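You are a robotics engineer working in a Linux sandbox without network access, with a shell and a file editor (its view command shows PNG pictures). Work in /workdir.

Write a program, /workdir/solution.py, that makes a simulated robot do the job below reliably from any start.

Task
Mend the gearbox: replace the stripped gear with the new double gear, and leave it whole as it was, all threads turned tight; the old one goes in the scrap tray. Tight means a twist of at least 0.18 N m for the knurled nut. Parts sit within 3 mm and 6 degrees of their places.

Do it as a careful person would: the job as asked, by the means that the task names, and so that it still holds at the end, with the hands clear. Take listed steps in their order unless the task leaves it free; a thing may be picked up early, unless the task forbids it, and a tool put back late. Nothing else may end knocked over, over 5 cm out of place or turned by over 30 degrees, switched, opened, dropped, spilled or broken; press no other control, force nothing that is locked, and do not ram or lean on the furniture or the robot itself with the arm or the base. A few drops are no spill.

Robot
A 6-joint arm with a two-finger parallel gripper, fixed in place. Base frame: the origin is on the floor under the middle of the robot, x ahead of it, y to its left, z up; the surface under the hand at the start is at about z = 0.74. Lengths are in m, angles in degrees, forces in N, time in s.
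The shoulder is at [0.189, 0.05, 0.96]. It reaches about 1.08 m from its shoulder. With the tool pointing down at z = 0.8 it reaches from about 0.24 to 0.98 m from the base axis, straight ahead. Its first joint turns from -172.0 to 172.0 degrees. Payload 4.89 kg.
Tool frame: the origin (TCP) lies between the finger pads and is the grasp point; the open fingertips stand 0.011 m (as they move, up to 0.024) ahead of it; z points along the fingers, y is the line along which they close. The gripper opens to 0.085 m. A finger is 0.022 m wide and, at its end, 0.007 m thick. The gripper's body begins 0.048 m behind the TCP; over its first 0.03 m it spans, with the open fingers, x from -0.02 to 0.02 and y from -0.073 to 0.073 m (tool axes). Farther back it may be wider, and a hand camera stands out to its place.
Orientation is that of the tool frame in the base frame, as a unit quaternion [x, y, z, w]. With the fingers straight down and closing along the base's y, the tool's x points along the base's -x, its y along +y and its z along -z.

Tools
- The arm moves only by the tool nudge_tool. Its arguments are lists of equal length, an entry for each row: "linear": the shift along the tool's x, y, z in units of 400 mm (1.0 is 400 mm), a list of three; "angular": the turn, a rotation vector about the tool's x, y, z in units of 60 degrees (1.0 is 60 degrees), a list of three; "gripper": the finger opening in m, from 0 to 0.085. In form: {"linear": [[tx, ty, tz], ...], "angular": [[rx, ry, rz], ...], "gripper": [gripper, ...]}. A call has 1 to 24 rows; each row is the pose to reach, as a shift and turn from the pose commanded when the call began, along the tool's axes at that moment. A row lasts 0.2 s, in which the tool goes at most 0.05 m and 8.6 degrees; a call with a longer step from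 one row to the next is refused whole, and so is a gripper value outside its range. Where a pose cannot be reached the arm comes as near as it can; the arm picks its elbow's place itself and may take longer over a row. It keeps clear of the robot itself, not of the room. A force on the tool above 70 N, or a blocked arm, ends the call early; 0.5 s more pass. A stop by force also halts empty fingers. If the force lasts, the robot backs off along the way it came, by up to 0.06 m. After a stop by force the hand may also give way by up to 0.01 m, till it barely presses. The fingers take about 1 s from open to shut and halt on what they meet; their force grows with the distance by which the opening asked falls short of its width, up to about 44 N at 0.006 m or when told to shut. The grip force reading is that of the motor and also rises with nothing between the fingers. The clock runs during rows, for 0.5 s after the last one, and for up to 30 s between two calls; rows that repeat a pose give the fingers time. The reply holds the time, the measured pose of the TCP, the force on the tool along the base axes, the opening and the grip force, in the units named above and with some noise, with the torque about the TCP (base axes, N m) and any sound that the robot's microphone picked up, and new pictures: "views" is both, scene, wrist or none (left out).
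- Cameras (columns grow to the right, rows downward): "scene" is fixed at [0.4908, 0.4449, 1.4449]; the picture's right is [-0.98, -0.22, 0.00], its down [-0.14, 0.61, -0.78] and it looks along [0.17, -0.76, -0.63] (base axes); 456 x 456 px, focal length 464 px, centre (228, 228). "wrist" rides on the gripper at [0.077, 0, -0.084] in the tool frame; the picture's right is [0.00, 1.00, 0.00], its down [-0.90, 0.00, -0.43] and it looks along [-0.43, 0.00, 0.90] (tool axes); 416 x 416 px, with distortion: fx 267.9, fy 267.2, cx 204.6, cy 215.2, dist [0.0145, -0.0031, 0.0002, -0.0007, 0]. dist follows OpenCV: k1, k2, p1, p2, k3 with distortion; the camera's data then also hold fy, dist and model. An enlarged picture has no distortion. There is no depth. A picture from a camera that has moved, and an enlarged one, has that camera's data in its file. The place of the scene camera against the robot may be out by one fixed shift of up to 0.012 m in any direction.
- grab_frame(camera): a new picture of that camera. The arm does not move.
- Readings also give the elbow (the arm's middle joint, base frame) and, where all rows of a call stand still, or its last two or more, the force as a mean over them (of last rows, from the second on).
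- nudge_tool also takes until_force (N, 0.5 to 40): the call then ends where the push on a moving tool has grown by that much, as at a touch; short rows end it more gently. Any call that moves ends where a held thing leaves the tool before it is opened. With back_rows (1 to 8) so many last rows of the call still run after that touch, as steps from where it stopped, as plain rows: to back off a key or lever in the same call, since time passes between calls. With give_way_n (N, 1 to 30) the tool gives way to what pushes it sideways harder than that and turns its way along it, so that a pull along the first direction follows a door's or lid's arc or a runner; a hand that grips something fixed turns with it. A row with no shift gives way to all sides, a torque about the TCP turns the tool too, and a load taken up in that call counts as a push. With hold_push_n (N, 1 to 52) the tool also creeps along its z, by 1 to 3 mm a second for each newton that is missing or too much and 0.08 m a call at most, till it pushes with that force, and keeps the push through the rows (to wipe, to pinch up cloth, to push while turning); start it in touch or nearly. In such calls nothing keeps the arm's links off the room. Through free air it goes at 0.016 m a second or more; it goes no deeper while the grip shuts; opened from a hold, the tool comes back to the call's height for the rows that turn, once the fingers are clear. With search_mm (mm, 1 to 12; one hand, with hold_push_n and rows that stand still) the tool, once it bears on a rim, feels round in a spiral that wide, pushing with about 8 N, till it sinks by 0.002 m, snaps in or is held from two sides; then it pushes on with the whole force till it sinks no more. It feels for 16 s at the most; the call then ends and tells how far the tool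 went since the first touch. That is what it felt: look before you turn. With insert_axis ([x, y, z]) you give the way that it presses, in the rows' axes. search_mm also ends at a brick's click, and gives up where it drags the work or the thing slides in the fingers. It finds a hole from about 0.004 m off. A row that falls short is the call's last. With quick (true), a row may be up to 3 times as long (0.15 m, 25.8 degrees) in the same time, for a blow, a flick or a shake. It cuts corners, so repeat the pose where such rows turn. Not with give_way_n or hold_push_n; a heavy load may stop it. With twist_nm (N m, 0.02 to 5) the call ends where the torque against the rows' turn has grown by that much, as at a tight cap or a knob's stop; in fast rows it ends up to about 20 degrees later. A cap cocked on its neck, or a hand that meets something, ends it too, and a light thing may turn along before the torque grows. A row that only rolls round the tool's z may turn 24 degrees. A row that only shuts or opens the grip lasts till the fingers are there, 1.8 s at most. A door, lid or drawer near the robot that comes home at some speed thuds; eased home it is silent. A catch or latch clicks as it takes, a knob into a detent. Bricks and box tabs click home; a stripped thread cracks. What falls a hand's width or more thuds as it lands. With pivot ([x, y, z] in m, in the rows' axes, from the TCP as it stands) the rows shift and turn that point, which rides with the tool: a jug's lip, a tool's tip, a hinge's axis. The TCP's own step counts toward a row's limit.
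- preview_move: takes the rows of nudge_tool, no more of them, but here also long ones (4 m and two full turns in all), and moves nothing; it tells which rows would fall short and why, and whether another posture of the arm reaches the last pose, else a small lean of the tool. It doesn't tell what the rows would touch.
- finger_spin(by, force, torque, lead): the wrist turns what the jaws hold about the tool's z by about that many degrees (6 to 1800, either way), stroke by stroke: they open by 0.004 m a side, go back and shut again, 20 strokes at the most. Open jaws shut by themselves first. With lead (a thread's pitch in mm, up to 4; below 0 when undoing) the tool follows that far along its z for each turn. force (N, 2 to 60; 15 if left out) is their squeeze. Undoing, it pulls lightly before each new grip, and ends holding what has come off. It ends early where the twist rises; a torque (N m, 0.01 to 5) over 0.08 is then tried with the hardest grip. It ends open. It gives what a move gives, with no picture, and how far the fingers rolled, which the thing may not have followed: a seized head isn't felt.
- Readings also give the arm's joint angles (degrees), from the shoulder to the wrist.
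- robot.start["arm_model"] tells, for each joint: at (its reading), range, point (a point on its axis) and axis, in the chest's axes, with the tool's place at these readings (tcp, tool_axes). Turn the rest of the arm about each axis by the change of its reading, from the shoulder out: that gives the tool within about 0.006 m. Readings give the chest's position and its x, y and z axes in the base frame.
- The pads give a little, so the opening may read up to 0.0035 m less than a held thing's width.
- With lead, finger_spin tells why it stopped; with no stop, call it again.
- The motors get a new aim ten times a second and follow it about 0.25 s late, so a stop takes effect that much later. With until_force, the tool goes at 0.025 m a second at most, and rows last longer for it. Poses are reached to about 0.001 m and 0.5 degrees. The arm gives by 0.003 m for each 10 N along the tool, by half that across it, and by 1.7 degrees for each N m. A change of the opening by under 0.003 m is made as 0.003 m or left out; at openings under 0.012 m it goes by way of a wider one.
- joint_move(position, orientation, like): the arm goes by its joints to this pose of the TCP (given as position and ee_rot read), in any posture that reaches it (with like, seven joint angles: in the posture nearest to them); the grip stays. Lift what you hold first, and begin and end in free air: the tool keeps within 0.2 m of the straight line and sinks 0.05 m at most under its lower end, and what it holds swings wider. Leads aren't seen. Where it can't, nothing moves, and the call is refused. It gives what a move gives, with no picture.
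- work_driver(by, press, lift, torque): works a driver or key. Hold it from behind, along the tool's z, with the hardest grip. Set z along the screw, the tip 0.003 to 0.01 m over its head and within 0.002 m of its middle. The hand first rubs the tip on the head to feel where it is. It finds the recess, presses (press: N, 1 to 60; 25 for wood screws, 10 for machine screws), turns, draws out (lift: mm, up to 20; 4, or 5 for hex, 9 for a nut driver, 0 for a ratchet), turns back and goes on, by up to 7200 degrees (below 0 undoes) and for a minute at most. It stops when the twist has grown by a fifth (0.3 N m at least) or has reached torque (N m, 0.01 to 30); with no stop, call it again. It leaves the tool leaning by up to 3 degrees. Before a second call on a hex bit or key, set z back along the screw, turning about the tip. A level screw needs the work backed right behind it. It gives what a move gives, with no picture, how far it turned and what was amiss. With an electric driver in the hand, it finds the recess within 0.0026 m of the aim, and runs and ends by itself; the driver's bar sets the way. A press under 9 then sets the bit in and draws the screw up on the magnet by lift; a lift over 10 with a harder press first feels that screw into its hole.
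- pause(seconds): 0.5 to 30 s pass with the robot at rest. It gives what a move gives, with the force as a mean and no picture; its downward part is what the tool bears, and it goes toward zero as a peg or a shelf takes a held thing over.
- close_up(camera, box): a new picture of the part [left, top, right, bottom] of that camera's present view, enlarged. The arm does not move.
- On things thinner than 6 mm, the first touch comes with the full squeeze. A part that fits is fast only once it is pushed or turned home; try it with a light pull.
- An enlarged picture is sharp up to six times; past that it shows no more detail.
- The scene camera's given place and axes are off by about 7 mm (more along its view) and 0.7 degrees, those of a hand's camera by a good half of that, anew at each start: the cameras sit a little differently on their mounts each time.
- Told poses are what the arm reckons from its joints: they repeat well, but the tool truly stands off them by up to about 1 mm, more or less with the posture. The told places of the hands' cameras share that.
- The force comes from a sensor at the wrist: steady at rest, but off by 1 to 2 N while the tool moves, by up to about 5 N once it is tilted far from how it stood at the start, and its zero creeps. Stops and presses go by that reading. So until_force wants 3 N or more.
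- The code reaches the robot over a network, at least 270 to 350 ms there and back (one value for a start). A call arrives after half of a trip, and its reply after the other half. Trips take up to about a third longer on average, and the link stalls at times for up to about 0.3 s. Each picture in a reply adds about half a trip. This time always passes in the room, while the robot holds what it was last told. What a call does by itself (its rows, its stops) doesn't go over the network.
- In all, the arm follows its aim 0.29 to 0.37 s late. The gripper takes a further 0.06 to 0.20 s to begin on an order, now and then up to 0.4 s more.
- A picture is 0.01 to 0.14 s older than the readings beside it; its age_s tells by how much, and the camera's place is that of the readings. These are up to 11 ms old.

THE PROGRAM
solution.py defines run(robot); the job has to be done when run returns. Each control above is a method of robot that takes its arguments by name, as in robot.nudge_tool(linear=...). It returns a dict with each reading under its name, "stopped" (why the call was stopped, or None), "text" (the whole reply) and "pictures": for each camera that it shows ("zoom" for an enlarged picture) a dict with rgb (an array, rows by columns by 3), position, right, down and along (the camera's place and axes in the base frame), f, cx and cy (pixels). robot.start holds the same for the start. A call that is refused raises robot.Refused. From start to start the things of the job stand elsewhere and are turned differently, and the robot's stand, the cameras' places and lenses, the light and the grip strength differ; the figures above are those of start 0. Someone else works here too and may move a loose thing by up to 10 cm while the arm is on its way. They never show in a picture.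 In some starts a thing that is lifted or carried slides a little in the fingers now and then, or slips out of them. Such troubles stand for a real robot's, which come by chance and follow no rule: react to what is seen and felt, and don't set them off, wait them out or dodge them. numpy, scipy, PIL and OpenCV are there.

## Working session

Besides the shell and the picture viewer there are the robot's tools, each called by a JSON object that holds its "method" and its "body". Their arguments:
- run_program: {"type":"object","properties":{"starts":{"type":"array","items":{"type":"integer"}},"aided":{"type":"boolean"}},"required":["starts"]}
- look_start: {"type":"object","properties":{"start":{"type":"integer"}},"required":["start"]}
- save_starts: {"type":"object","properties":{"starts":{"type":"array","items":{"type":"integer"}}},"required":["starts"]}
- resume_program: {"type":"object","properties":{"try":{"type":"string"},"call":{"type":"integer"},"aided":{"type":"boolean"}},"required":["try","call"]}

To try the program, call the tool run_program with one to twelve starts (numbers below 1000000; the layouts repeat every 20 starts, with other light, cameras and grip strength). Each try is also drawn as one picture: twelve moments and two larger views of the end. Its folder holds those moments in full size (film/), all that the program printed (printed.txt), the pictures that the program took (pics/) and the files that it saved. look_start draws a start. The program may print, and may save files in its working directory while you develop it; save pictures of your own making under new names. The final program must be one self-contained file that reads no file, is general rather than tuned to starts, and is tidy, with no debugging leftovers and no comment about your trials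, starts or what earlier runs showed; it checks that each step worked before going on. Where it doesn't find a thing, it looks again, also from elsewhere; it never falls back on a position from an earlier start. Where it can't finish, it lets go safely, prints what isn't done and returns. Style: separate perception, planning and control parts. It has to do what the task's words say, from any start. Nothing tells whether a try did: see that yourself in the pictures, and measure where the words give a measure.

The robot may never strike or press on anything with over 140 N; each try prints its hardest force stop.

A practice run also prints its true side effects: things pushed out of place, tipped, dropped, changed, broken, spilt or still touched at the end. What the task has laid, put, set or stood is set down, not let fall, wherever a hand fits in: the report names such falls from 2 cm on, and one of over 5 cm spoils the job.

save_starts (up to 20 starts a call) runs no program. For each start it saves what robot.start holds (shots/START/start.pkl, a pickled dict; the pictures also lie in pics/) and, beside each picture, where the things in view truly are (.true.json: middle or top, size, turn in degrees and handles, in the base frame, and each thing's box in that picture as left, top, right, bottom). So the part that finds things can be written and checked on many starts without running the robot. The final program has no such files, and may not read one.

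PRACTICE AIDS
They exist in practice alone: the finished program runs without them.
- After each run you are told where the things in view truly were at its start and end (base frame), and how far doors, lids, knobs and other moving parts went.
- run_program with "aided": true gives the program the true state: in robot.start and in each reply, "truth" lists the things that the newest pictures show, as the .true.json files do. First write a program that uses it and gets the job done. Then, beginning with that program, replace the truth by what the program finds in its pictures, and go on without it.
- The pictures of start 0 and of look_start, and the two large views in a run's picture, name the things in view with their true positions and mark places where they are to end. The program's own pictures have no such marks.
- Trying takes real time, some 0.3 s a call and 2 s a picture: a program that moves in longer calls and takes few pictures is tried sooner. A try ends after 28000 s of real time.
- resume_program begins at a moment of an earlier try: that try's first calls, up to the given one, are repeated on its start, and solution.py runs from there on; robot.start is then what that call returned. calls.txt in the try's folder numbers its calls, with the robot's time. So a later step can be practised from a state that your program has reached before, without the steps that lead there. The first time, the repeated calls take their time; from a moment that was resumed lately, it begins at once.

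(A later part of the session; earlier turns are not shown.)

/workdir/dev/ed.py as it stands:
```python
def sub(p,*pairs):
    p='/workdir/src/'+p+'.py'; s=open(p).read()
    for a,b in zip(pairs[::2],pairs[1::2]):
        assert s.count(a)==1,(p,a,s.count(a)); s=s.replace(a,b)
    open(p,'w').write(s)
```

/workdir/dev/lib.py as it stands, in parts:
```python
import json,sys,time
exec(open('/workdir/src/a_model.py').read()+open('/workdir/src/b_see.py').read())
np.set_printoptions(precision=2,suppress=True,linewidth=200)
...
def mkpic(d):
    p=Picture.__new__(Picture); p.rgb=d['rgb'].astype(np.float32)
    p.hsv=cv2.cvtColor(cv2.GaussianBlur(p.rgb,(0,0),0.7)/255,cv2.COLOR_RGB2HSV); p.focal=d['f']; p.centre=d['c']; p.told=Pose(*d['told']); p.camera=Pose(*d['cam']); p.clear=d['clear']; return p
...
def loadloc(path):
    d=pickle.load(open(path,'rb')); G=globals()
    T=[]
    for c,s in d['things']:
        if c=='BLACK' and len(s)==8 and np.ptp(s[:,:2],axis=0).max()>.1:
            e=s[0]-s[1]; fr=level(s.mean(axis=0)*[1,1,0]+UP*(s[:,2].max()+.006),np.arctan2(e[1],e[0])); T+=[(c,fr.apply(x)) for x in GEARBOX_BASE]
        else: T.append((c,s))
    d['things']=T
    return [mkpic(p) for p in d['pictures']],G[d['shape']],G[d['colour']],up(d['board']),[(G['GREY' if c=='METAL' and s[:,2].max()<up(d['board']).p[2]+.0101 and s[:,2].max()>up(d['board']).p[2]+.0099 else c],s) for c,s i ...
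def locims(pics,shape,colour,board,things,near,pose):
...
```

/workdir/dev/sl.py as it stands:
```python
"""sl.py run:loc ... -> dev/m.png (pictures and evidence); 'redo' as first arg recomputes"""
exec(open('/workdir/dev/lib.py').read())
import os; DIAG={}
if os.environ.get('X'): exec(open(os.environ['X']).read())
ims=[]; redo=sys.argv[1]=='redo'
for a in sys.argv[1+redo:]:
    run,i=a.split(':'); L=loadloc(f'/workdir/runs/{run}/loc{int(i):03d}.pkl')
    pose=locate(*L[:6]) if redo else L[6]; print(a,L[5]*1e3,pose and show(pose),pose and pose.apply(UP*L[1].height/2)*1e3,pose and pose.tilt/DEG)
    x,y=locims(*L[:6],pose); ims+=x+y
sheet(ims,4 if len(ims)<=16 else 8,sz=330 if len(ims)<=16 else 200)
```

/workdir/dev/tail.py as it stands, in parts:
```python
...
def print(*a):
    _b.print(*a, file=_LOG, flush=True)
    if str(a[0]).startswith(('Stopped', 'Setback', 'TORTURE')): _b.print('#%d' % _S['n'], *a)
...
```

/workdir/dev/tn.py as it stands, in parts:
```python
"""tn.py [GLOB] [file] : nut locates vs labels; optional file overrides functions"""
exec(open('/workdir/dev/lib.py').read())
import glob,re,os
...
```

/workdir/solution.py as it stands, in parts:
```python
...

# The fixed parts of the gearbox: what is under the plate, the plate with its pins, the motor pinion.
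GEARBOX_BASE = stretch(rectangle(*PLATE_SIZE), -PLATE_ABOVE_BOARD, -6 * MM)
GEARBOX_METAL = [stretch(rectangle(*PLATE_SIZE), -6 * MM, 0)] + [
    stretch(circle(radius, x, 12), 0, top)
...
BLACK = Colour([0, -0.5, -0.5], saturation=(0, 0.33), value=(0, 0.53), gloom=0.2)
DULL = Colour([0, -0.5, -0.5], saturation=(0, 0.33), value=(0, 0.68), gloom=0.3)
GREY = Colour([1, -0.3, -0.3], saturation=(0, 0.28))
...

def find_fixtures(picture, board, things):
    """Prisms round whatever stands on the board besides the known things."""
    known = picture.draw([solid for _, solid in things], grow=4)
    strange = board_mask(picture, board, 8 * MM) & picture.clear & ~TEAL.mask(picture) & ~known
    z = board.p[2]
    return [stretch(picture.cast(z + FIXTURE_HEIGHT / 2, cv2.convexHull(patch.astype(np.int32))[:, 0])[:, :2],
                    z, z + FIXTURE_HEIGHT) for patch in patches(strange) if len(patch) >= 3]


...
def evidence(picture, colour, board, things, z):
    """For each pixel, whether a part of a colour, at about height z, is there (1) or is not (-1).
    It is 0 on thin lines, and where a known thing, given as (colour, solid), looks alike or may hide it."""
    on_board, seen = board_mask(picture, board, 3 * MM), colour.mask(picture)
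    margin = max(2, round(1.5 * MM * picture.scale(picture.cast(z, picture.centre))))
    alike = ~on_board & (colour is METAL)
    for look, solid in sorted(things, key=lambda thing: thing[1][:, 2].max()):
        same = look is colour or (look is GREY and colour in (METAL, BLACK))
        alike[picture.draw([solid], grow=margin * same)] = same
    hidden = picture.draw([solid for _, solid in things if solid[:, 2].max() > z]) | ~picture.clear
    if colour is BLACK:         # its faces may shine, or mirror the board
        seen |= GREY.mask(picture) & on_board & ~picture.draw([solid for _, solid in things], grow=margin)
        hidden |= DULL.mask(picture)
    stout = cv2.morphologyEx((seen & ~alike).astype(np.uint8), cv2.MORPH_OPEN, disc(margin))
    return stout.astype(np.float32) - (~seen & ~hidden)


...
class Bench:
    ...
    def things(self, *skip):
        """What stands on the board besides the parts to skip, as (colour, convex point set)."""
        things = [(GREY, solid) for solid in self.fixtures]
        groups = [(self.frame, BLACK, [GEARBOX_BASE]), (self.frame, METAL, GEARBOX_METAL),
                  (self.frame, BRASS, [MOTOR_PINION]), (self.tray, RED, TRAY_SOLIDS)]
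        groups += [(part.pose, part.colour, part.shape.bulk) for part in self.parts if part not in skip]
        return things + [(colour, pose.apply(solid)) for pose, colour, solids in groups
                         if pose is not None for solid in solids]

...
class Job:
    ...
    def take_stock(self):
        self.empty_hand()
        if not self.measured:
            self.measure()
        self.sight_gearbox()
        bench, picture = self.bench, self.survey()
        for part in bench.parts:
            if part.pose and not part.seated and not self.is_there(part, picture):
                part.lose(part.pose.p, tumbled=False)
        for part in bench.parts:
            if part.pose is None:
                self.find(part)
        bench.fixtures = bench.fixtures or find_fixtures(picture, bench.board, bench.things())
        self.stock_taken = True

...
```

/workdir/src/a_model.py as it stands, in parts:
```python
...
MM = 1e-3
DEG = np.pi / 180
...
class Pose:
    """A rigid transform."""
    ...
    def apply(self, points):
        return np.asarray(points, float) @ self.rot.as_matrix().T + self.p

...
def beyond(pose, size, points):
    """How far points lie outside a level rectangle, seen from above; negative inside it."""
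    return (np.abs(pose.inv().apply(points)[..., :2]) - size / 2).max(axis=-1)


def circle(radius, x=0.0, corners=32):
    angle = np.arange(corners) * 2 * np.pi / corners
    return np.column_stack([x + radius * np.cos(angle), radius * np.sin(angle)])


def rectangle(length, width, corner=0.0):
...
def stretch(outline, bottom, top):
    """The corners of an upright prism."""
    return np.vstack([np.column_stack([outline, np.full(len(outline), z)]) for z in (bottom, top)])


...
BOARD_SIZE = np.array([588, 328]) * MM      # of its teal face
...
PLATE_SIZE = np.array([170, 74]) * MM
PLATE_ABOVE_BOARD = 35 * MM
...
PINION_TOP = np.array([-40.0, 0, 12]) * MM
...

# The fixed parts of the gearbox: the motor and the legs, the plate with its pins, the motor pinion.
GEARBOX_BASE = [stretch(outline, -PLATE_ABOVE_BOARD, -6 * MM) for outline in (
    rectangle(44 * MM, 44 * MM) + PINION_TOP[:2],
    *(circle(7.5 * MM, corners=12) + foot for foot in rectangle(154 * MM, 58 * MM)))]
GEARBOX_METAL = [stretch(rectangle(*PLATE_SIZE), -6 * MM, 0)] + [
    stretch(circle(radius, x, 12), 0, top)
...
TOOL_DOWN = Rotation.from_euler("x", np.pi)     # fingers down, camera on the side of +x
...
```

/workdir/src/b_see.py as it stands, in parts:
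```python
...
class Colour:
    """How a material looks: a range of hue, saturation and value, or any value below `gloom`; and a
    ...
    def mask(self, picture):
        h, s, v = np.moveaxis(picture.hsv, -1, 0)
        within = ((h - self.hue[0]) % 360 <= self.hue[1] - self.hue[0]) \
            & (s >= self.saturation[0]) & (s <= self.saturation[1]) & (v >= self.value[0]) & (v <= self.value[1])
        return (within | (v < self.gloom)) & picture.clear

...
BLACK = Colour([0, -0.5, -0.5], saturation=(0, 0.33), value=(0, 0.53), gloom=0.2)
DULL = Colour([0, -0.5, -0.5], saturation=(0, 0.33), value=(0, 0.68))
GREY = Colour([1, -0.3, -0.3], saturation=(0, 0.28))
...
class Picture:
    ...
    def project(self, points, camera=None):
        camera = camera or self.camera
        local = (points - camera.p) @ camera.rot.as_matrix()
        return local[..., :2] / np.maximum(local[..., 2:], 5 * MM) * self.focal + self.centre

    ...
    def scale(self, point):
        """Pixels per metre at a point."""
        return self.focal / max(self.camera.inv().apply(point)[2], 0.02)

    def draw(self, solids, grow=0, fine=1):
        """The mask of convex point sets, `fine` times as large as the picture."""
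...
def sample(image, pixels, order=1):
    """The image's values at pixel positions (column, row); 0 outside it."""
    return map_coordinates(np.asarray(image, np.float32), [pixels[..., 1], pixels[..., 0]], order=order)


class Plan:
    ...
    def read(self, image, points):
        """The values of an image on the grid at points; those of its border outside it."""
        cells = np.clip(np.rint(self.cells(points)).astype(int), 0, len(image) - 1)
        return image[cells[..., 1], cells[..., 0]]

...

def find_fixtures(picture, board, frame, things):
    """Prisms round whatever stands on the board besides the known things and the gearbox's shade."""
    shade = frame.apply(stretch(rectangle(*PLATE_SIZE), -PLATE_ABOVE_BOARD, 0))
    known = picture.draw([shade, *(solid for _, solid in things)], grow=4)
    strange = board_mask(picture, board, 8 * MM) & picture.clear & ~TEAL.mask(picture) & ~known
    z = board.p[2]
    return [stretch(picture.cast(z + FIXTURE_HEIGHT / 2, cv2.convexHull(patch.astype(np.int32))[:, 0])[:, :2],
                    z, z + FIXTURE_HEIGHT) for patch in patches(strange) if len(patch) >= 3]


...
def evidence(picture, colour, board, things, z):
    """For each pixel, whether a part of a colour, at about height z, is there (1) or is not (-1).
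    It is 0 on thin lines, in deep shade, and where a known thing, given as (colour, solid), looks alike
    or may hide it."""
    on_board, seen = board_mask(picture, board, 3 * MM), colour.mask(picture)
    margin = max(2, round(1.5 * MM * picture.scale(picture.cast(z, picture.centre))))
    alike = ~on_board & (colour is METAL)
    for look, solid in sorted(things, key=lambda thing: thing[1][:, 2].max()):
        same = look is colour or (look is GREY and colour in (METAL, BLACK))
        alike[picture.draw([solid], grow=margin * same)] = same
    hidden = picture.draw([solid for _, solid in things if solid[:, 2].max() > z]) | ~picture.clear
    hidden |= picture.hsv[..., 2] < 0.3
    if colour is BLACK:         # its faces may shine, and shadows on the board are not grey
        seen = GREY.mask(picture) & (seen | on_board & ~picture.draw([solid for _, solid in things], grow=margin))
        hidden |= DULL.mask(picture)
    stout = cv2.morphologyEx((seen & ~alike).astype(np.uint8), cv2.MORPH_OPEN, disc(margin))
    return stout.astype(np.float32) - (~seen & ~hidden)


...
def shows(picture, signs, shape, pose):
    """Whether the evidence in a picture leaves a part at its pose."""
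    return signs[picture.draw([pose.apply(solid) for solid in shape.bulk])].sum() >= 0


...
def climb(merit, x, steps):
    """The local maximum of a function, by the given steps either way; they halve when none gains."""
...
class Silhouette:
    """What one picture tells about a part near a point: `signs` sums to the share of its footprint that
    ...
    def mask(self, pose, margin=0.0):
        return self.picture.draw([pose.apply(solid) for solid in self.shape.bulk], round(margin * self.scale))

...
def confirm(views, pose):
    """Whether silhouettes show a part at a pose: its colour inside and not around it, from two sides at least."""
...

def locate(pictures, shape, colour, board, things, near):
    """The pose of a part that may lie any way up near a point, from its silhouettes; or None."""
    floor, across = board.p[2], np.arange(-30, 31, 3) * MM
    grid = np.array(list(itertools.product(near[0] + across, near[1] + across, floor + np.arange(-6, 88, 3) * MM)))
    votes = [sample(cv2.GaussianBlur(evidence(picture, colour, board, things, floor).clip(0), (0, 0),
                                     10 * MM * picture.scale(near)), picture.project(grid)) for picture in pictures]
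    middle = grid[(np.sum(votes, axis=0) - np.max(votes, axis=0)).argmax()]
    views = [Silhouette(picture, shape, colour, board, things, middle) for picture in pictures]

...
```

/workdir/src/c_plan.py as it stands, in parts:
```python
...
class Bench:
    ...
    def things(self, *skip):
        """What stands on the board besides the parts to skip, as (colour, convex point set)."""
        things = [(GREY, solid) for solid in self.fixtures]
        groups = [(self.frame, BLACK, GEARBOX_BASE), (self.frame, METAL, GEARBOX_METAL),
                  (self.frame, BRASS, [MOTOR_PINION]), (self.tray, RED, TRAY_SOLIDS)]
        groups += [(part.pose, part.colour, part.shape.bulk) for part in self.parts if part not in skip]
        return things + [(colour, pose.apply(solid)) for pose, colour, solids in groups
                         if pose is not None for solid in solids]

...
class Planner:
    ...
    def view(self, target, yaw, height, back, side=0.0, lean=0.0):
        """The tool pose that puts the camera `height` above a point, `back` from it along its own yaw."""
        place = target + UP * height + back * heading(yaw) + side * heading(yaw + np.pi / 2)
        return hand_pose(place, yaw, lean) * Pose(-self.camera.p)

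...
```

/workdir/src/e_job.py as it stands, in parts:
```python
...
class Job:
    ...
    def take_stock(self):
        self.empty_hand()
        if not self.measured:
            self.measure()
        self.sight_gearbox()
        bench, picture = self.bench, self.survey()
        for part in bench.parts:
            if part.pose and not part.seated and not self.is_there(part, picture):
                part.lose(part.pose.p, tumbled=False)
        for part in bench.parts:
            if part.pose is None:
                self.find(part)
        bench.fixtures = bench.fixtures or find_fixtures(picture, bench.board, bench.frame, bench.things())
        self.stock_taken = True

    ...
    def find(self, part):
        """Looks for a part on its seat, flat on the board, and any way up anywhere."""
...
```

```bash
cd /workdir && sed -n 200,489p src/c_plan.py; cat runs/027_start31/printed.txt | tail -30
```

```text
        model = start["arm_model"]
        chest = Pose(start["chest position"], Rotation.from_matrix(np.transpose(start["chest axes"])))
        used = [i for i, (low, high) in enumerate(model["range"]) if high > low]
        self.rest = np.array(model["at"])[used] * DEG
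        self.limits = np.array(model["range"])[used] * DEG + [self.MARGIN, -self.MARGIN]
        self.points = chest.apply(np.array(model["point"])[used])
        self.axes = chest.rot.apply(np.array(model["axis"])[used])
        self.tool = chest * Pose(model["tcp"], Rotation.from_matrix(np.transpose(model["tool_axes"])))
        self.base = self.points[0]

    def forward(self, joints):
        """The tool's pose, its Jacobian and a point on each joint's axis."""
        link, columns = Pose(), []
        for point, axis, turn in zip(self.points, self.axes, joints - self.rest):
            columns.append((link.apply(point), link.rot.apply(axis)))
            rot = Rotation.from_rotvec(axis * turn)
            link = link * Pose(point - rot.apply(point), rot)
        tool = link * self.tool
        jacobian = np.array([[*np.cross(axis, tool.p - point), *axis] for point, axis in columns]).T
        return tool, jacobian, np.array([point for point, _ in columns])

    def inward(self, point):
        """The direction from a point towards the robot."""
        return np.arctan2(self.base[1] - point[1], self.base[0] - point[0])

    def twist(self, tool):
        """How far the hand is rolled from having its camera towards the robot."""
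        return wrap(tool.yaw - self.inward(tool.p))

    def allows(self, tool):
        joints = self.rest.copy()
        joints[0] += wrap(self.inward(tool.p) - self.inward(self.tool.p))
        joints[-1] -= self.twist(tool) - self.twist(self.tool)
        for _ in range(25):
            joints = np.clip(joints, *self.limits.T)
            pose, jacobian, points = self.forward(joints)
            error = pose.change_to(tool)
            if np.linalg.norm(error) < 0.5 * MM:
                return points[-3:-1, 2].min() > self.LOWEST_WRIST
            joints += np.clip(jacobian.T @ np.linalg.solve(jacobian @ jacobian.T + 1e-4 * np.eye(6), error),
                              -0.4, 0.4)
        return False

    def first(self, candidates):
        return next((tool for tool in candidates if self.allows(tool)), None)

    def span(self, z):
        """How far from the first joint's axis an upright hand can be at a height."""
        return next(radius for radius in np.arange(1.2, 0, -0.01)
                    if self.allows(hand_pose([self.base[0] + radius, self.base[1], z], np.pi)))


class Planner:
    """Chooses the hand's poses: to look, to grip, to set down, to fit, and on the way there."""

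    def __init__(self, bench, reach, camera):
        self.bench, self.reach, self.camera = bench, reach, camera
        housing = camera.apply(stretch(rectangle(54 * MM, 54 * MM), -30 * MM, 5 * MM))
        wrist = stretch(circle(47 * MM, corners=8), -0.3, -0.1)

        def hand(*openings):
            return spread([solid for opening in openings for solid in hand_solids(opening)] + [housing, wrist], 4 * MM)

        self.span = reach.span(bench.safe_z + 50 * MM) - 10 * MM
        self.open_hand, self.shut_hand = hand(FULL_OPENING), hand(SHUT)
        self.hands = {grip: hand(grip.width, grip.width + JAW_ROOM) for part in bench.parts for grip in part.grips}

    @property
    def working_yaw(self):
        """The hand's yaw at the gearbox: fingers closing across it, the wrist near mid range."""
        return self.easier(self.bench.frame, 0.0)

    def easier(self, pose, turn):
        """Of the two hand yaws in line with a pose's own plus `turn`, the one that twists the wrist less."""
        return min((pose.yaw + turn, pose.yaw + turn + np.pi),
                   key=lambda yaw: abs(self.reach.twist(hand_pose(pose.p, yaw))))

    def route(self, start, target, hold):
        """Waypoints over everything on the board; the last is the target, or above it if it is low.
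        A hand that slants much, or has to turn far, goes upright on the way."""
        poses, turn = [start, target], abs(self.reach.twist(target) - self.reach.twist(start))
        if max(slant(start), slant(target)) > (30 * DEG if turn < 100 * DEG else 3 * DEG):
            poses[1:1] = [hand_pose(pose.p, pose.yaw) for pose in poses]
        hang = [pose.p[2] - hold.corners(pose)[:, 2].min() for pose in poses if hold]
        least_z = self.bench.safe_z + max([fingertip(0.0) + 3 * MM] + hang)
        if start.is_near(target.at_height(start.p[2]), 6 * MM, 10 * DEG):
            return [target.at_height(max(target.p[2], min(start.p[2], least_z)))]
        return [self.within_reach(pose.at_height(max(pose.p[2], least_z))) for pose in poses]

    def within_reach(self, pose):
        """The pose, drawn in towards the robot as far as needed."""
        inward = heading(self.reach.inward(pose.p))
        return self.reach.first(pose.shifted(inward * d) for d in np.arange(0, 0.16, 0.01)) or pose

    # ---- views

    def view(self, target, yaw, height, back, side=0.0, lean=0.0):
        """The tool pose that puts the camera `height` above a point, `back` from it along its own yaw."""
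        place = target + UP * height + back * heading(yaw) + side * heading(yaw + np.pi / 2)
        return hand_pose(place, yaw, lean) * Pose(-self.camera.p)

    def overview(self, target, yaw, height):
        """A reachable pose from which the camera sees far around a point, or None."""
        return self.reach.first(self.view(target, yaw, rise, rise * np.tan(lean + 11 * DEG), lean=lean)
                                for rise in height * np.array([1, 0.85, 0.7]) for lean in np.arange(0, 41, 8) * DEG)

    def board_views(self):
        """Views of the board: the whole of it first, then each end from nearer by, then from higher up."""
        board = self.bench.board
        yaw = self.easier(board, np.pi / 2)
        for along, turn, height in ((0, 0, 0.47), (0.18, 25, 0.36), (-0.18, -25, 0.36), (0, 30, 0.55)):
            pose = self.overview(board.apply([along, 0, 0]), yaw + turn * DEG, height)
            if pose is not None:
                yield pose

    def gearbox_view(self):
        return self.reach.first(self.view(self.bench.frame.p, self.working_yaw, 0.175, 0.07, side)
                                for side in (0, 0.04, -0.04, 0.08, -0.08))

    def calibration_views(self):
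        """Views of the plate that differ in yaw, in height and in sideways place."""
        centre, yaw = self.bench.frame.p, self.working_yaw
        way = -np.sign(self.reach.twist(hand_pose(centre, yaw))) or 1.0
        views = [(2, 0.25, 0.045, 0.0), (1, 0.35, 0.05, 0.0), (1, 0.18, 0.03, 0.0),
                 (0, 0.25, 0.045, 0.085), (0, 0.25, 0.045, -0.085)]
        poses = [self.view(centre, yaw + way * quarters * np.pi / 2, height, back, side)
                 for quarters, height, back, side in views]
        return [pose for pose in poses if self.reach.allows(pose)]

    def inspection_views(self, point):
        """Up to four slanting views of a point, from as different sides as the arm can manage."""
        relief, views = Relief(self.bench), []
        height = max(self.bench.safe_z + 0.12 - point[2], 0.19)
        for twist in np.arange(-135, 136, 22.5) * DEG:
            poses = (self.view(point, self.reach.inward(point) + twist, height, height * np.tan(lean + 36 * DEG),
                               lean=lean) for lean in np.array([0, 8, 16]) * DEG)
            views.append(self.reach.first(pose for pose in poses if relief.room(pose.apply(self.open_hand)) > 5 * MM))
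        views = [view for view in views if view is not None]
        return [views[i] for i in np.unique(np.rint(np.linspace(0, len(views) - 1, 4)).astype(int))] if views else []

    # ---- gripping

    def grasp(self, part, present):
        """The best tool pose and hold to pick a part up with, or None. The hand is square to the part
        if it can be; else the part is held so that it can be set down as nearly upright as possible."""
        relief, best = Relief(self.bench, part), (np.inf, None)
        for cost, grip, yaw, pitch in sorted(self.grasp_turns(part, present), key=lambda option: option[0]):
            if cost >= best[0]:
                break
            if not self.reach.allows(part.pose * backed_off(hand_pose([0, 0, 0], yaw, pitch), HOVER)):
                continue
            for extra, on_part in self.grasp_places(grip, yaw, pitch):
                if cost + extra >= best[0]:
                    break
                tool = part.pose * on_part
                room = relief.room(tool.apply(self.hands[grip]))
                room = room and min(room, relief.room(backed_off(tool, 25 * MM).apply(self.hands[grip])))
                total_cost = cost + extra + (Relief.MARGINS[0] - room) / MM
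                if room and total_cost < best[0]:
                    if not (self.reach.allows(tool) and self.reach.allows(tool.raised(25 * MM))):
                        break
                    best = total_cost, (tool, Hold(part, grip, on_part.inv()))
        return best[1]

    def grasp_turns(self, part, present):
        """The ways to turn the hand against a part, as (cost, grip, yaw, pitch) in the part's frame."""
        for grip in part.grips:
            for yaw, pitch in itertools.product(np.arange(0, 2 * np.pi - 1e-6, grip.period),
                                                np.arange(-180, 180, 4) * DEG):
                tool = part.pose * hand_pose([0, 0, 0], yaw, pitch)
                askew = np.arcsin(min(abs(tool.rot.apply([0, 1, 0])[2]), 1))
                if slant(tool) > 1e-3 - LEANS[0] or askew > 40 * DEG:
                    continue
                cost = 4 * (bool(pitch) or grip is not part.grips[0]) + 2 * (grip is not part.grips[0])
                cost += 15 * abs(pitch - np.clip(pitch, *LEANS)) + 2 * abs(pitch) + 2 * slant(tool) + 3 * askew
                cost += 0.3 * abs(self.reach.twist(tool)) + 0.5 * abs(wrap(tool.yaw - present.yaw))
                cost += 5 * sum(abs(wrap(tool.yaw - other, np.pi)) < 25 * DEG for other in part.shunned)
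                if part.shape.oblong:
                    cost += abs(self.reach.twist(self.bench.seat(part) * hand_pose([0, 0, 0], yaw)))
                yield cost, grip, yaw, pitch

    def grasp_places(self, grip, yaw, pitch):
        """The ways to lay the pads on a grip, as (cost, tool pose in the part's frame), cheapest first."""
        middle, places = (grip.low + grip.high) / 2, []
        for aside, back in itertools.product(np.arange(-9, 10, 3) * MM, np.arange(-3, 9.1, 1.5) * MM):
            tool = hand_pose(UP * middle, yaw, pitch) * Pose([aside, 0, middle - grip.tips - back - fingertip(grip.width)])
            contact = grip.contact(tool)
            if contact < 3.5 * MM or (grip.hub and tool.apply(self.hands[grip])[:, 2].min() < grip.tips - 0.6 * MM):
                continue
            cost = 0.5 * max(8 - contact / MM, 0) + 0.1 * (abs(aside) + abs(back)) / MM
            places += [(cost + 6 * bool(x) + 0.03 * abs(x) / MM, tool.shifted([x, 0, 0])) for x in grip.offsets]
        return sorted(places, key=lambda place: place[0])

    def shove(self, part):
        """The ends of a level stroke of the shut fingers that pushes a part to where it can be gripped, or None."""
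        bench, relief, options = self.bench, Relief(self.bench, part), []
        fixed = Relief(bench, *(loose for loose in bench.parts if not loose.seated))
        body = part.pose.apply(spread(part.shape.bulk, 6 * MM))
        middle = body.mean(axis=0)
        for cost, start, way in self.shove_starts(part, body):
            for length in np.arange(0, 0.15, 8 * MM):
                end, shift = start.shifted(way * length), way * max(length - 0.6 * SHOVE_RUN_UP, 0)
                hand = end.apply(self.shut_hand)
                if not (fixed if length else relief).room(hand) or beyond(bench.board, BOARD_SIZE, middle + shift) > -20 * MM:
                    break
                cost += 20 * np.mean(fixed.plan.read(fixed.heights, body + shift) > body[:, 2] + 3 * MM)
                cost += 0.3 * (not relief.room(hand))       # it brushes another loose part
                if length > SHOVE_RUN_UP:
                    lying = level(middle + shift, part.pose.yaw).at_height(bench.board_z)
                    gain = np.mean([self.room_to_grip(r, part.grips[0], lying) for r in (relief, fixed)]) / MM
                    too_far = max(apart(lying.p, self.reach.base) - self.span, 0) / MM
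                    options.append((cost + 0.02 * length / MM + 0.2 * too_far - gain, start, end))
        return next((stroke for _, *stroke in sorted(options, key=lambda option: option[0])
                     if self.reach.allows(stroke[1])), None)

    def shove_starts(self, part, body):
        """The reachable ways to begin a push, as (cost, tool pose, direction). The fingers may point outwards."""
        middle = body.mean(axis=0)
        outwards = heading(self.reach.inward(middle) + np.pi / 2)
        step, widest = (90, 16) if part.shape.oblong else (30, 8)
        for turn, aside in itertools.product(range(0, 360, step), np.arange(-widest, widest + 1, 8) * MM):
            way, yaw = heading(part.pose.yaw + turn * DEG), self.easier(part.pose, (turn + 90) * DEG)
            along = (body - middle) @ way
            tips = middle + way * (along.min() - SHOVE_RUN_UP) + np.cross(UP, way) * aside
            heel = body[along < along.min() + 6 * MM, 2].min()
            hands = (backed_off(hand_pose(tips, yaw).varied([0, 0, 0, *outwards * lean]), fingertip(SHUT))
                     for lean in np.array([0, 15, 30]) * DEG)
            start = self.reach.first(hand.raised(heel + 2 * MM - hand.apply(self.shut_hand)[:, 2].min()) for hand in hands)
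            if start:
                shunned = sum(abs(wrap(start.yaw - other, np.pi)) < 25 * DEG for other in part.shunned)
                yield 0.1 * abs(aside) / MM + 2 * slant(start) + 5 * shunned, start, way

    def room_to_grip(self, relief, grip, pose):
        """The most room that an upright hand has at a part that lies flat."""
        return max(relief.room((pose * hand_pose([x, 0, grip.tips + fingertip(grip.width)], yaw)).apply(self.hands[grip]))
                   for x in grip.offsets for yaw in np.arange(0, np.pi, max(grip.period, 45 * DEG)))

    # ---- setting down

    def parking(self, hold, present):
        """The tool pose that sets the held part on bare board near its seat, as upright as the hand
        can turn it, where an upright hand can reach it; or None."""
        bench, plan, hand = self.bench, self.bench.plan, self.hands[hold.grip]
        relief = Relief(bench, hold.part)
        bare = bench.bare & (np.abs(relief.heights - bench.board_z) < 1 * MM)
        spare = cv2.distanceTransform(bare.astype(np.uint8), cv2.DIST_L2, 3) * plan.cell
        near = np.linalg.norm((plan.points - self.reach.base)[..., :2], axis=-1) < self.span
        places = plan.points[::6, ::6][(near & (spare > 15 * MM))[::6, ::6]]
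        body = hold.pose.apply(spread(hold.part.shape.bulk, 6 * MM))
        leans = np.arange(LEANS[0], LEANS[1] + 1e-3, 1 * DEG)
        ideal = 0.0 if hold.square else min(leans, key=lambda lean: (hand_pose([0, 0, 0], 0, lean) * hold.pose).tilt)
        options = []
        for yaw, lean in itertools.product(self.working_yaw + np.arange(0, 360, 30) * DEG,
                                           {ideal, 0.9 * ideal, 0.75 * ideal}):
            tool = hand_pose([0, 0, 0], yaw, lean)
            points = tool.apply(np.vstack([body, hand[hand[:, 2] > -20 * MM]]))
            low = points[points[:, 2] < points[:, 2].min() + 20 * MM]
            margins = plan.read(spare, places[:, None] + low).min(axis=1)
            wanted = 28 * MM if (tool * hold.pose).tilt < 45 * DEG else 60 * MM     # for a leaning hand to come
            costs = 10 * np.linalg.norm(places - bench.seat(hold.part).p, axis=1) + 40 * np.maximum(wanted - margins, 0)
            found = 0
            for i in np.argsort(costs)[margins[np.argsort(costs)] > 5 * MM]:
                there = tool.shifted(places[i] + UP * (0.1 * MM - low[:, 2].min()))
                if relief.room(there.raised(0.5 * MM).apply(hand)) > 5 * MM:
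                    turning = 0.3 * abs(self.reach.twist(there)) + 0.2 * abs(wrap(yaw - present.yaw))
                    options.append((costs[i] + turning + 20 * (there * hold.pose).tilt, there))
                    found += 1
                    if found == 3:
                        break
        return self.reach.first(tool for _, tool in sorted(options, key=lambda option: option[0])
                                if self.reach.allows(backed_off(tool, HOVER)))

    def tray_place(self, hold):
        """The tool pose that sets the held part in the middle of the tray, or None."""
        relief = Relief(self.bench, hold.part)
        tools = [hand_pose(self.bench.tray.p + UP * TRAY_FLOOR, self.working_yaw + turn * DEG) * Pose(-hold.pose.p)
                 for turn in (0, 45, -45, 90, -90, 135, -135)]
        return self.reach.first(sorted(tools, key=lambda tool: -relief.room(tool.apply(self.hands[hold.grip]))))

    def seating(self, hold, mate_phase):
        """The upright tool pose at which the held part is on its seat. A gear is turned to mesh
        with the small gear beside it, which has a tooth towards `mate_phase`."""
        frame, yaw = self.bench.frame, self.working_yaw
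        now = (hand_pose([0, 0, 0], yaw) * hold.pose).yaw
        if hold.part.shape.oblong:
            yaw += wrap(frame.yaw - now)
        elif mate_phase is not None:
            ahead = (mate_phase - frame.yaw) * SMALL_TEETH
            yaw += wrap(frame.yaw + np.pi + (np.pi - ahead) / BIG_TEETH - now, BIG_PITCH)
        return hand_pose(self.bench.seat(hold.part).p, yaw) * Pose(-hold.pose.p)
#531 Stopped: the knurled nut is not to be seen. Not done: fit the bridge; fit and tighten the first nut; fit and tighten the second nut; leave the stripped gear in the scrap tray.
real 1304 calls 532 t 1639.5
```

```bash
cd /workdir && grep -n "GEARBOX_BASE" old/src_v4/*.py && cat > /tmp/e1.py <<'EOF'
exec(open('/workdir/dev/ed.py').read())
sub('a_model','''# The fixed parts of the gearbox: the motor and the legs, the plate with its pins, the motor pinion.
GEARBOX_BASE = [stretch(outline, -PLATE_ABOVE_BOARD, -6 * MM) for outline in (
    rectangle(44 * MM, 44 * MM) + PINION_TOP[:2],
    *(circle(7.5 * MM, corners=12) + foot for foot in rectangle(154 * MM, 58 * MM)))]
''','''# The fixed parts of the gearbox: what is under the plate, the plate with its pins, the motor pinion.
GEARBOX_BASE = stretch(rectangle(*PLATE_SIZE), -PLATE_ABOVE_BOARD, -6 * MM)
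''')
sub('c_plan','(self.frame, BLACK, GEARBOX_BASE)','(self.frame, BLACK, [GEARBOX_BASE])')
sub('b_see','''def find_fixtures(picture, board, frame, things):
    """Prisms round whatever stands on the board besides the known things and the gearbox's shade."""
    shade = frame.apply(stretch(rectangle(*PLATE_SIZE), -PLATE_ABOVE_BOARD, 0))
    known = picture.draw([shade, *(solid for _, solid in things)], grow=4)
''','''def find_fixtures(picture, board, things):
    """Prisms round whatever stands on the board besides the known things."""
    known = picture.draw([solid for _, solid in things], grow=4)
''')
sub('e_job','find_fixtures(picture, bench.board, bench.frame, bench.things())','find_fixtures(picture, bench.board, bench.things())')
sub('b_see','''    It is 0 on thin lines, in deep shade, and where a known thing, given as (colour, solid), looks alike
    or may hide it."""''','''    It is 0 on thin lines, and where a known thing, given as (colour, solid), looks alike or may hide it."""''')
sub('b_see','''    hidden |= picture.hsv[..., 2] < 0.3
    if colour is BLACK:         # its faces may shine, and shadows on the board are not grey
        seen = GREY.mask(picture) & (seen | on_board & ~picture.draw([solid for _, solid in things], grow=margin))
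''','''    if colour is BLACK:         # its faces may shine
        seen |= GREY.mask(picture) & on_board & ~picture.draw([solid for _, solid in things], grow=margin)
''')
sub('b_see','DULL = Colour([0, -0.5, -0.5], saturation=(0, 0.33), value=(0, 0.68))','DULL = Colour([0, -0.5, -0.5], saturation=(0, 0.33), value=(0, 0.68), gloom=0.3)')
sub('b_see','''    return signs[picture.draw([pose.apply(solid) for solid in shape.bulk])].sum() >= 0''','''    inside = signs[picture.draw([pose.apply(solid) for solid in shape.bulk])]
    return inside.sum() >= -0.2 * inside.size''')
EOF
python3 /tmp/e1.py
python3 - <<'EOF'
s=open('/workdir/dev/lib.py').read()
a=s.index("    T=[]\n    for c,s in d['things']"); b=s.index("    return [mkpic(p)")
open('/workdir/dev/lib.py','w').write(s[:a]+s[b:])
EOF
time python3 dev/tn.py '0*' > /tmp/n6.txt; grep -c '^ok' /tmp/n6.txt; grep -v '^ok' /tmp/n6.txt; grep 027_ /tmp/n6.txt | grep -v "true None"
```

```text
old/src_v4/a_model.py:235:GEARBOX_BASE = stretch(rectangle(*PLATE_SIZE), -PLATE_ABOVE_BOARD, -6 * MM)
old/src_v4/c_plan.py:117:        groups = [(self.frame, BLACK, [GEARBOX_BASE]), (self.frame, METAL, GEARBOX_METAL),
137
BAD 026_start21:2 true z831 tilt 0 | None |  2.7s
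BAD 026_start21:3 true z831 tilt 0 | None |  2.3s
BAD 026_start21:5 true z831 tilt 0 | None |  2.1s
BAD 026_start21:7 true z831 tilt 0 | None |  2.4s
BAD 027_start31:5 true z763 tilt 90 | None |  2.5s
BAD 027_start31:24 true z763 tilt 90 | None |  3.0s
BAD 027_start31:27 true z763 tilt 90 | None |  2.7s
BAD 027_start31:31 true z763 tilt 90 | None |  2.4s
BAD 027_start31:35 true z763 tilt 90 | None |  2.5s
137 of 146
ok  027_start31:2 true z763 tilt 90 | [-0.9 -0.1 -0.4] tilt 91 |  2.1s
BAD 027_start31:5 true z763 tilt 90 | None |  2.5s
ok  027_start31:8 true z763 tilt 90 | [-0.8 -0.  -0.4] tilt 91 |  2.5s
ok  027_start31:11 true z763 tilt 90 | [-0.8 -0.  -0.2] tilt 91 |  2.4s
ok  027_start31:13 true z763 tilt 90 | [-0.8 -0.  -0.4] tilt 90 |  2.6s
ok  027_start31:15 true z763 tilt 90 | [-0.9 -0.1 -0.2] tilt 90 |  2.5s
ok  027_start31:18 true z763 tilt 90 | [-0.7 -0.  -0.4] tilt 90 |  2.5s
ok  027_start31:21 true z763 tilt 90 | [-0.8 -0.1 -0.3] tilt 92 |  2.4s
ok  027_start31:22 true z763 tilt 90 | [-0.9 -0.3 -0.4] tilt 90 |  2.6s
BAD 027_start31:24 true z763 tilt 90 | None |  3.0s
BAD 027_start31:27 true z763 tilt 90 | None |  2.7s
BAD 027_start31:31 true z763 tilt 90 | None |  2.4s
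BAD 027_start31:35 true z763 tilt 90 | None |  2.5s
real	3m8.860s
user	6m7.828s
sys	0m5.674s
```

```bash
cd /workdir && cat > /tmp/x2.py <<'EOF'
exec(open('/workdir/dev/lib.py').read())
for i in (5,8,24,27,31,35):
    L=loadloc(f'/workdir/runs/027_start31/loc{i:03d}.pkl'); pictures,shape,colour,board,things,near=L[:6]
    floor, across = board.p[2], np.arange(-30, 31, 3) * MM
    grid = np.array(list(itertools.product(near[0] + across, near[1] + across, floor + np.arange(-6, 88, 3) * MM)))
    votes = [sample(cv2.GaussianBlur(evidence(picture, colour, board, things, floor).clip(0), (0, 0), 10 * MM * picture.scale(near)), picture.project(grid)) for picture in pictures]
    v=(np.sum(votes, axis=0) - np.max(votes, axis=0)); middle = grid[v.argmax()]
    j=np.linalg.norm(grid-[.617,-.588,.763],axis=1).argmin()
    print(i,near*1e3,middle*1e3,v.max(),v[j],[x[j].round(2) for x in votes])
EOF
python3 /tmp/x2.py; python3 dev/sl.py redo 027_start31:24 027_start31:8
```

```text
5 [ 613.88 -581.47  785.23] [ 583.88 -563.47  768.23] 0.59519714 0.5243235 [np.float32(0.23), np.float32(0.08), np.float32(0.3), np.float32(0.22)]
8 [ 613.88 -581.47  785.23] [ 619.88 -590.47  762.23] 0.5446869 0.51697063 [np.float32(0.23), np.float32(0.08), np.float32(0.3), np.float32(0.21)]
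24 [ 613.92 -581.45  785.23] [ 589.92 -584.45  804.23] 0.68615913 0.5260563 [np.float32(0.21), np.float32(0.09), np.float32(0.29), np.float32(0.22)]
27 [ 613.92 -581.45  785.23] [ 589.92 -584.45  801.23] 0.69441414 0.5269197 [np.float32(0.22), np.float32(0.09), np.float32(0.3), np.float32(0.22)]
31 [ 613.92 -581.45  785.23] [ 589.92 -584.45  801.23] 0.6819883 0.5266584 [np.float32(0.21), np.float32(0.09), np.float32(0.3), np.float32(0.23)]
35 [ 613.92 -581.45  785.23] [ 589.92 -584.45  801.23] 0.6888281 0.5262792 [np.float32(0.22), np.float32(0.09), np.float32(0.29), np.float32(0.22)]
027_start31:24 [ 613.92 -581.45  785.23] None None None
027_start31:8 [ 613.88 -581.47  785.23] [ 613.85 -581.43  762.72] yaw -70.50 tilt [ 19.12 -54.  ] [ 616.19 -588.03  762.63] 90.74999999999996
```

View /workdir/dev/m.png

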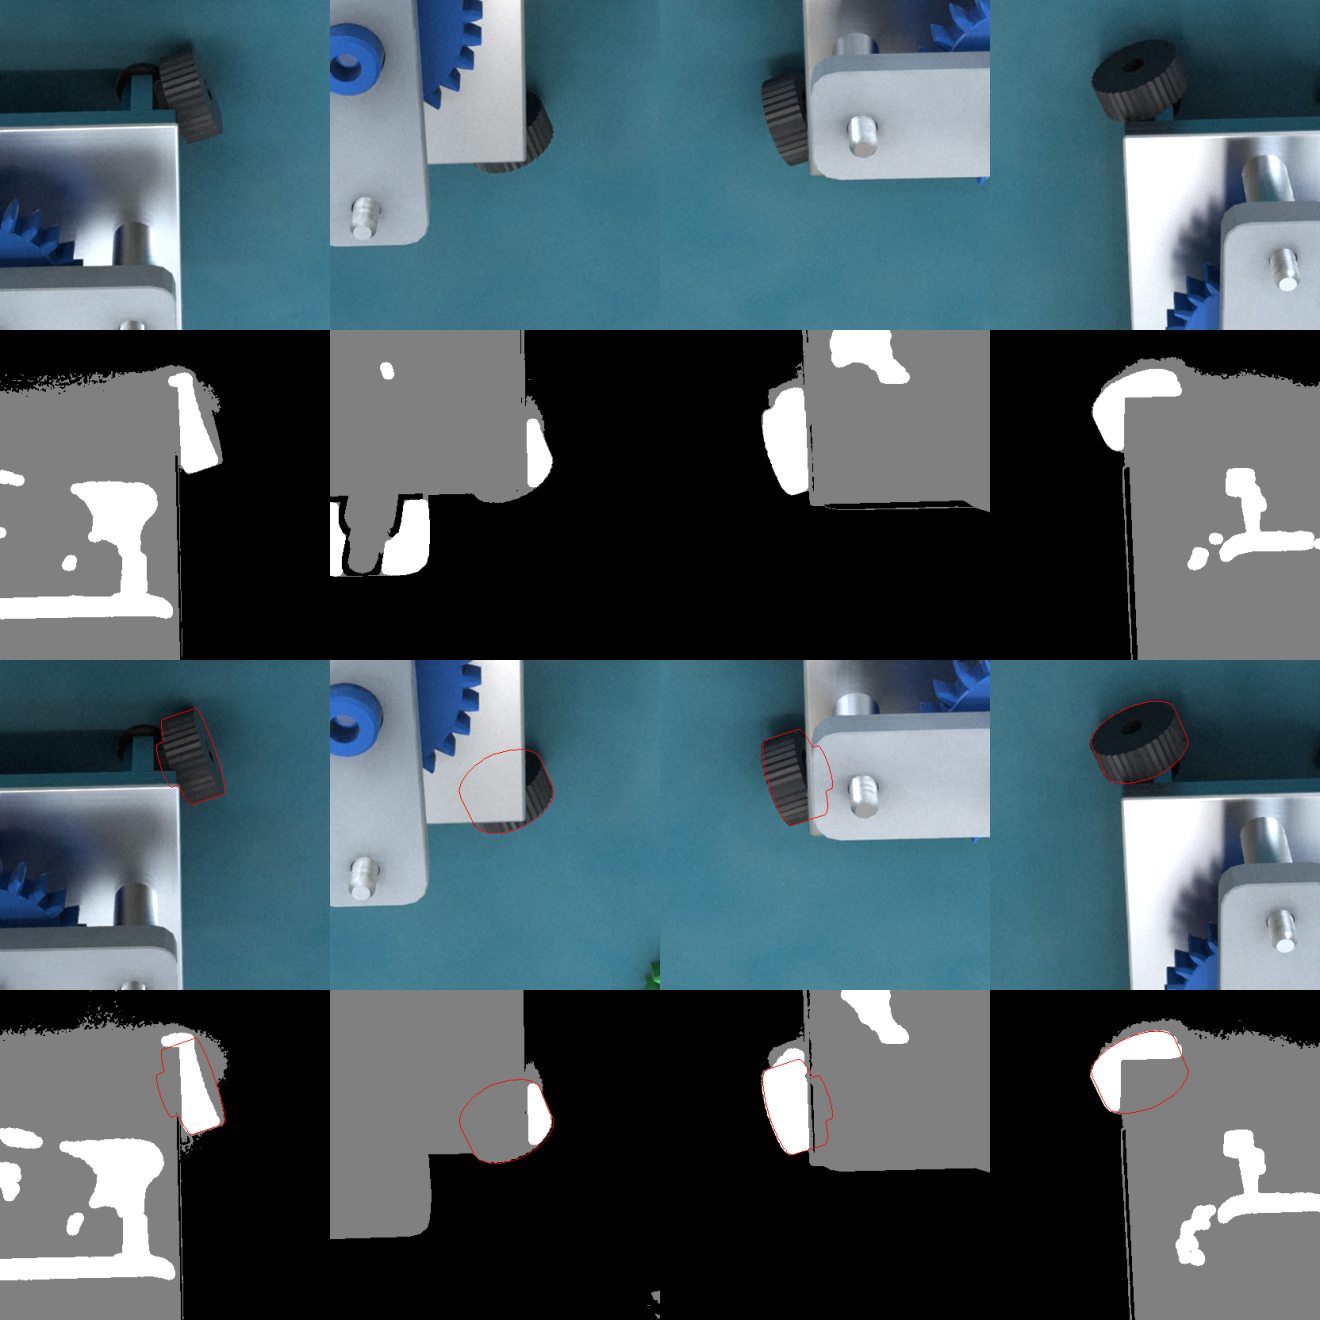

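```bash
cd /workdir && cat > /tmp/e2.py <<'EOF'
exec(open('/workdir/dev/ed.py').read())
s=open('/workdir/src/b_see.py').read()
a=s.index('def locate(')
s=s[:a]+'''def fit_silhouettes(views, board, middle):
    """The pose near a point, any way up, in which a part best fills its silhouettes."""
    shape, colour, floor = views[0].shape, views[0].colour, board.p[2]

    def posed(x):
        return Pose(x[:3], Rotation.from_euler("ZYX", x[3:])) * Pose([0, 0, -shape.waist])

    def merit(x):
        pose = posed(x)
        gap = (pose.apply(shape.corners)[:, 2].min() - floor) / MM
        sunk = max(-gap - 0.7, 0) * (beyond(board, BOARD_SIZE, pose.p) < 0)
        unlikely = 0.05 * sunk + 0.012 * np.clip(gap - 0.7, 0, 3) + 0.01 * pose.tilt / np.pi
        if colour is BLACK and pose.tilt > 155 * DEG:       # an upright nut, its collar hidden, looks much like that
            unlikely += 0.055
        return np.mean([view.merit(pose) for view in views]) - unlikely

    def peak(place, pitch, roll):
        start = max((np.append(place, np.array([yaw, pitch, roll]) * DEG) for yaw in range(0, 180, 6)), key=merit)
        steps = block_diag(3 * MM * Rotation.from_euler("z", -start[3]).as_matrix(), 12 * DEG * np.eye(3))
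        return climb(merit, start, steps if shape.oblong else steps[:5])

    slopes = ((-20, 0, 20), (-45, 0, 45)) if shape.oblong else (range(-150, 181, 30), [0])
    free = max((peak(middle, *slope) for slope in itertools.product(*slopes)), key=merit)
    flat = [peak([*free[:2], floor + rise], pitch, 0)
            for rise, pitch in ((shape.waist, 0), (shape.height - shape.waist, 180))]
    pose = posed(max([free, *flat], key=merit))
    return pose * Pose([0, 0, shape.height], TOOL_DOWN) if shape.oblong and pose.tilt > np.pi / 2 else pose


def locate(pictures, shape, colour, board, things, near):
    """The pose of a part that may lie any way up near a point, or None. It is sought at the places
    where most pictures show its colour."""
    floor, across = board.p[2], np.arange(-30, 31, 3) * MM
    grid = np.array(list(itertools.product(near[0] + across, near[1] + across, floor + np.arange(-6, 88, 3) * MM)))
    votes = [sample(cv2.GaussianBlur(evidence(picture, colour, board, things, floor).clip(0), (0, 0),
                                     10 * MM * picture.scale(near)), picture.project(grid)) for picture in pictures]
    votes = np.sum(votes, axis=0) - np.max(votes, axis=0)
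    least = 0.6 * votes.max()
    for _ in range(3):
        middle = grid[votes.argmax()]
        views = [Silhouette(picture, shape, colour, board, things, middle) for picture in pictures]
        pose = fit_silhouettes(views, board, middle)
        if confirm(views, pose):
            return pose
        votes[np.linalg.norm(grid - middle, axis=1) < 2 * shape.radius] = 0
        if votes.max() <= least:
            break
    return None
'''
open('/workdir/src/b_see.py','w').write(s)
sub('e_job','''        for part in bench.parts:
            if part.pose is None:
                self.find(part)''','''        for part in sorted(bench.parts, key=lambda part: part in bench.nuts):       # the nuts are hardest to see
            if part.pose is None:
                self.find(part)''')
EOF
python3 /tmp/e2.py; time python3 dev/tn.py '0*' > /tmp/n7.txt; grep -v '^ok' /tmp/n7.txt
```

```text
BAD 026_start21:2 true z831 tilt 0 | None |  8.9s
BAD 026_start21:3 true z831 tilt 0 | None |  10.1s
BAD 026_start21:5 true z831 tilt 0 | None |  10.2s
BAD 026_start21:7 true z831 tilt 0 | None |  13.1s
142 of 146
real	6m58.969s
user	13m34.256s
sys	0m10.352s
```

```bash
cd /workdir && cat dev/build.py dev/torture.py; ls runs/026_start31 | head -30; ls runs/027_start31 | head; head -12 runs/027_start31/log.txt; cat dev/tl.py; (python3 dev/tl.py '0*' > /tmp/tl_new5.txt 2>&1 &)
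```

```text
"""build.py [dev] [stop=N] [resume=runs/xxx:call] [extra=file]"""
import sys
s=''.join(open(f'/workdir/src/{n}.py').read() for n in('a_model','b_see','c_plan','d_control','e_job'))
a=dict(x.split('=') if '=' in x else (x,1) for x in sys.argv[1:])
if 'dev' in a:
    s+=open('/workdir/dev/tail.py').read()
    if 'stop' in a: s+=f"\nSTOP={a['stop']}\n"
    if 'resume' in a:
        run,i=a['resume'].split(':'); st=open(f'/workdir/{run}/state{int(i):03d}.txt').read()
        s+=f"\nRESUME={st}\nSTART0={open(f'/workdir/{run}/start0.txt').read()}\n"
    if 'extra' in a: s+=open(a['extra']).read()
open('/workdir/solution.py','w').write(s)

# practice harness: lets parts go on purpose
_T = {'left': 4, 'p': 0.11, 'rng': None}
_ga = _Spy.__getattr__
def _ga2(s, name):
    f = _ga(s, name)
    if name != 'nudge_tool': return f
    def call(**k):
        j = _S['job']
        if _T['rng'] is None: _T['rng'] = np.random.default_rng(int(s.start['pictures']['wrist']['rgb'].sum()) + _S['n'])
        rng = _T['rng']; n = len(k['linear'])
        free = not (set(k) - {'linear', 'angular', 'gripper', 'until_force', 'give_way_n'})
        if j.hold and j.arm.held_width and free and n >= 4 and _T['left'] and k['gripper'][0] == 0:
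            i = int(rng.integers(1, n - 1)); dz = -k['linear'][i][2] * 0.4
            low = j.hold.corners(j.arm.aim)[:, 2].min() + dz - j.bench.board_z
            down = k['linear'][-1][2] * 0.4 > 0.005
            if low > 0.02 and rng.random() < _T['p'] * (0.3 if down else 1) * (2.2 if j.hold.part is j.bench.bridge else 1):
                _T['left'] -= 1; m = min(n, i + 3); w = min(j.arm.held_width + 0.007, 0.085)
                k = dict(linear=k['linear'][:m] + [k['linear'][m - 1]] * 2, angular=k['angular'][:m] + [k['angular'][m - 1]] * 2, gripper=[0.0] * i + [w] * (m + 2 - i))
                r = dict(f(**k)); r['stopped'] = 'the held thing left the tool'; j.arm.grip = w
                print('TORTURE drop', j.hold.part.name, 'from %.0f mm' % (low * 1e3), 'rel', (j.bench.frame.inv().apply(r['position'])[:2] * 1e3).round()); return r
        return f(**k)
    return call
_Spy.__getattr__ = _ga2
calls.txt
film
film.png
fit001.pkl
fit002.pkl
fit003.pkl
fit004.pkl
fit005.pkl
fit006.pkl
fit007.pkl
fit008.pkl
fit009.pkl
fit010.pkl
fit011.pkl
fit012.pkl
fit013.pkl
fit014.pkl
fit015.pkl
fit016.pkl
fit017.pkl
fit018.pkl
fit019.pkl
fit020.pkl
fit021.pkl
fit022.pkl
fit023.pkl
fit024.pkl
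fit025.pkl
fit026.pkl
fit027.pkl
calls.txt
film
film.png
fit001.pkl
fit002.pkl
fit003.pkl
fit004.pkl
fit005.pkl
fit006.pkl
fit007.pkl
  > take_stock
  > sight_gearbox after 36 real 274
   #37 t293 nudge  -> [ 584.5 -507.4  875.6] yaw90.2 s0 F[ 0.4 -0.2  0. ] Tz-0.01 o85.1 
      TRUE double gear (0.692, -0.683, 0.76) 82.0 0 
      TRUE output gear (0.585, -0.533, 0.811) -90.0 0 
      TRUE bearing bridge (0.585, -0.5, 0.814) -90.0 0 
      TRUE knurled nut (0.585, -0.427, 0.825) -90.0 0 
      TRUE knurled nut (0.617, -0.588, 0.763) 20.0 90 
      TRUE stripped gear (0.585, -0.496, 0.798) -90.0 0 
      TRUE gearbox frame (0.585, -0.5, 0.788) -90.0 0 
      TRUE scrap tray (0.61, -0.295, 0.763) -90.0 0 
    fit1 #38 PLATE_SHAPE METAL q0.99 [ 583.63 -499.57  785.23] yaw -90.03 tilt 0.0 to 0 | d [-0.19  0.04  0.  ]
"""tl.py BATCHGLOB [shape] : redo all locates and compare with truth"""
exec(open('/workdir/dev/lib.py').read())
import glob,re
from multiprocessing import Pool
NAMES={'BLACK':'knurled nut','GREEN':'double gear','ORANGE':'stripped','BLUE':'output gear','METAL':'bearing bridge'}
items=[]
for run in sorted(glob.glob('/workdir/runs/'+sys.argv[1])):
    try: L=open(run+'/log.txt').read().split('\n')
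    except FileNotFoundError: continue
    T=[]
    for l in L:
        m=re.match(r'\s+TRUE (.*?) \(([-0-9., ]+)\) (\S+) (\S+)',l)
        if m: T.append((m.group(1),np.array(eval(m.group(2))),m.group(3),m.group(4)))
        m=re.match(r'\s+loc(\d+) #\d+ (\w+)',l)
        if m and (len(sys.argv)<3 or sys.argv[2] in m.group(2)): items.append((run,int(m.group(1)),T[-40:]))
def one(a):
    run,i,T=a; L=loadloc(f'{run}/loc{i:03d}.pkl'); name=NAMES[[k for k in NAMES if globals()[k] is L[2]][0]]
    T=[t for t in T if name in t[0] and (name!='double gear' or 'stripped' not in t[0])]
    near=[t for t in T if apart(t[1],L[5])<0.04]; t=near[-1] if near else None
    t0=time.time(); new=locate(*L[:6]); out='%s:%d %s'%(run[14:],i,name[:7])
    if t: out+=' true z%.0f tilt %s'%(t[1][2]*1e3,t[3])
    for p in (L[6],new):
        out+=' | '+('None' if p is None else ('%s'%((p.apply(UP*L[1].height/2)-t[1])*1e3).round(1) if t else 'NO TRUTH')+' tilt %.0f'%(p.tilt/DEG))
    return out+' %.1fs'%(time.time()-t0)
if __name__=='__main__':
    for r in Pool(2).imap(one,items): print(r)
```

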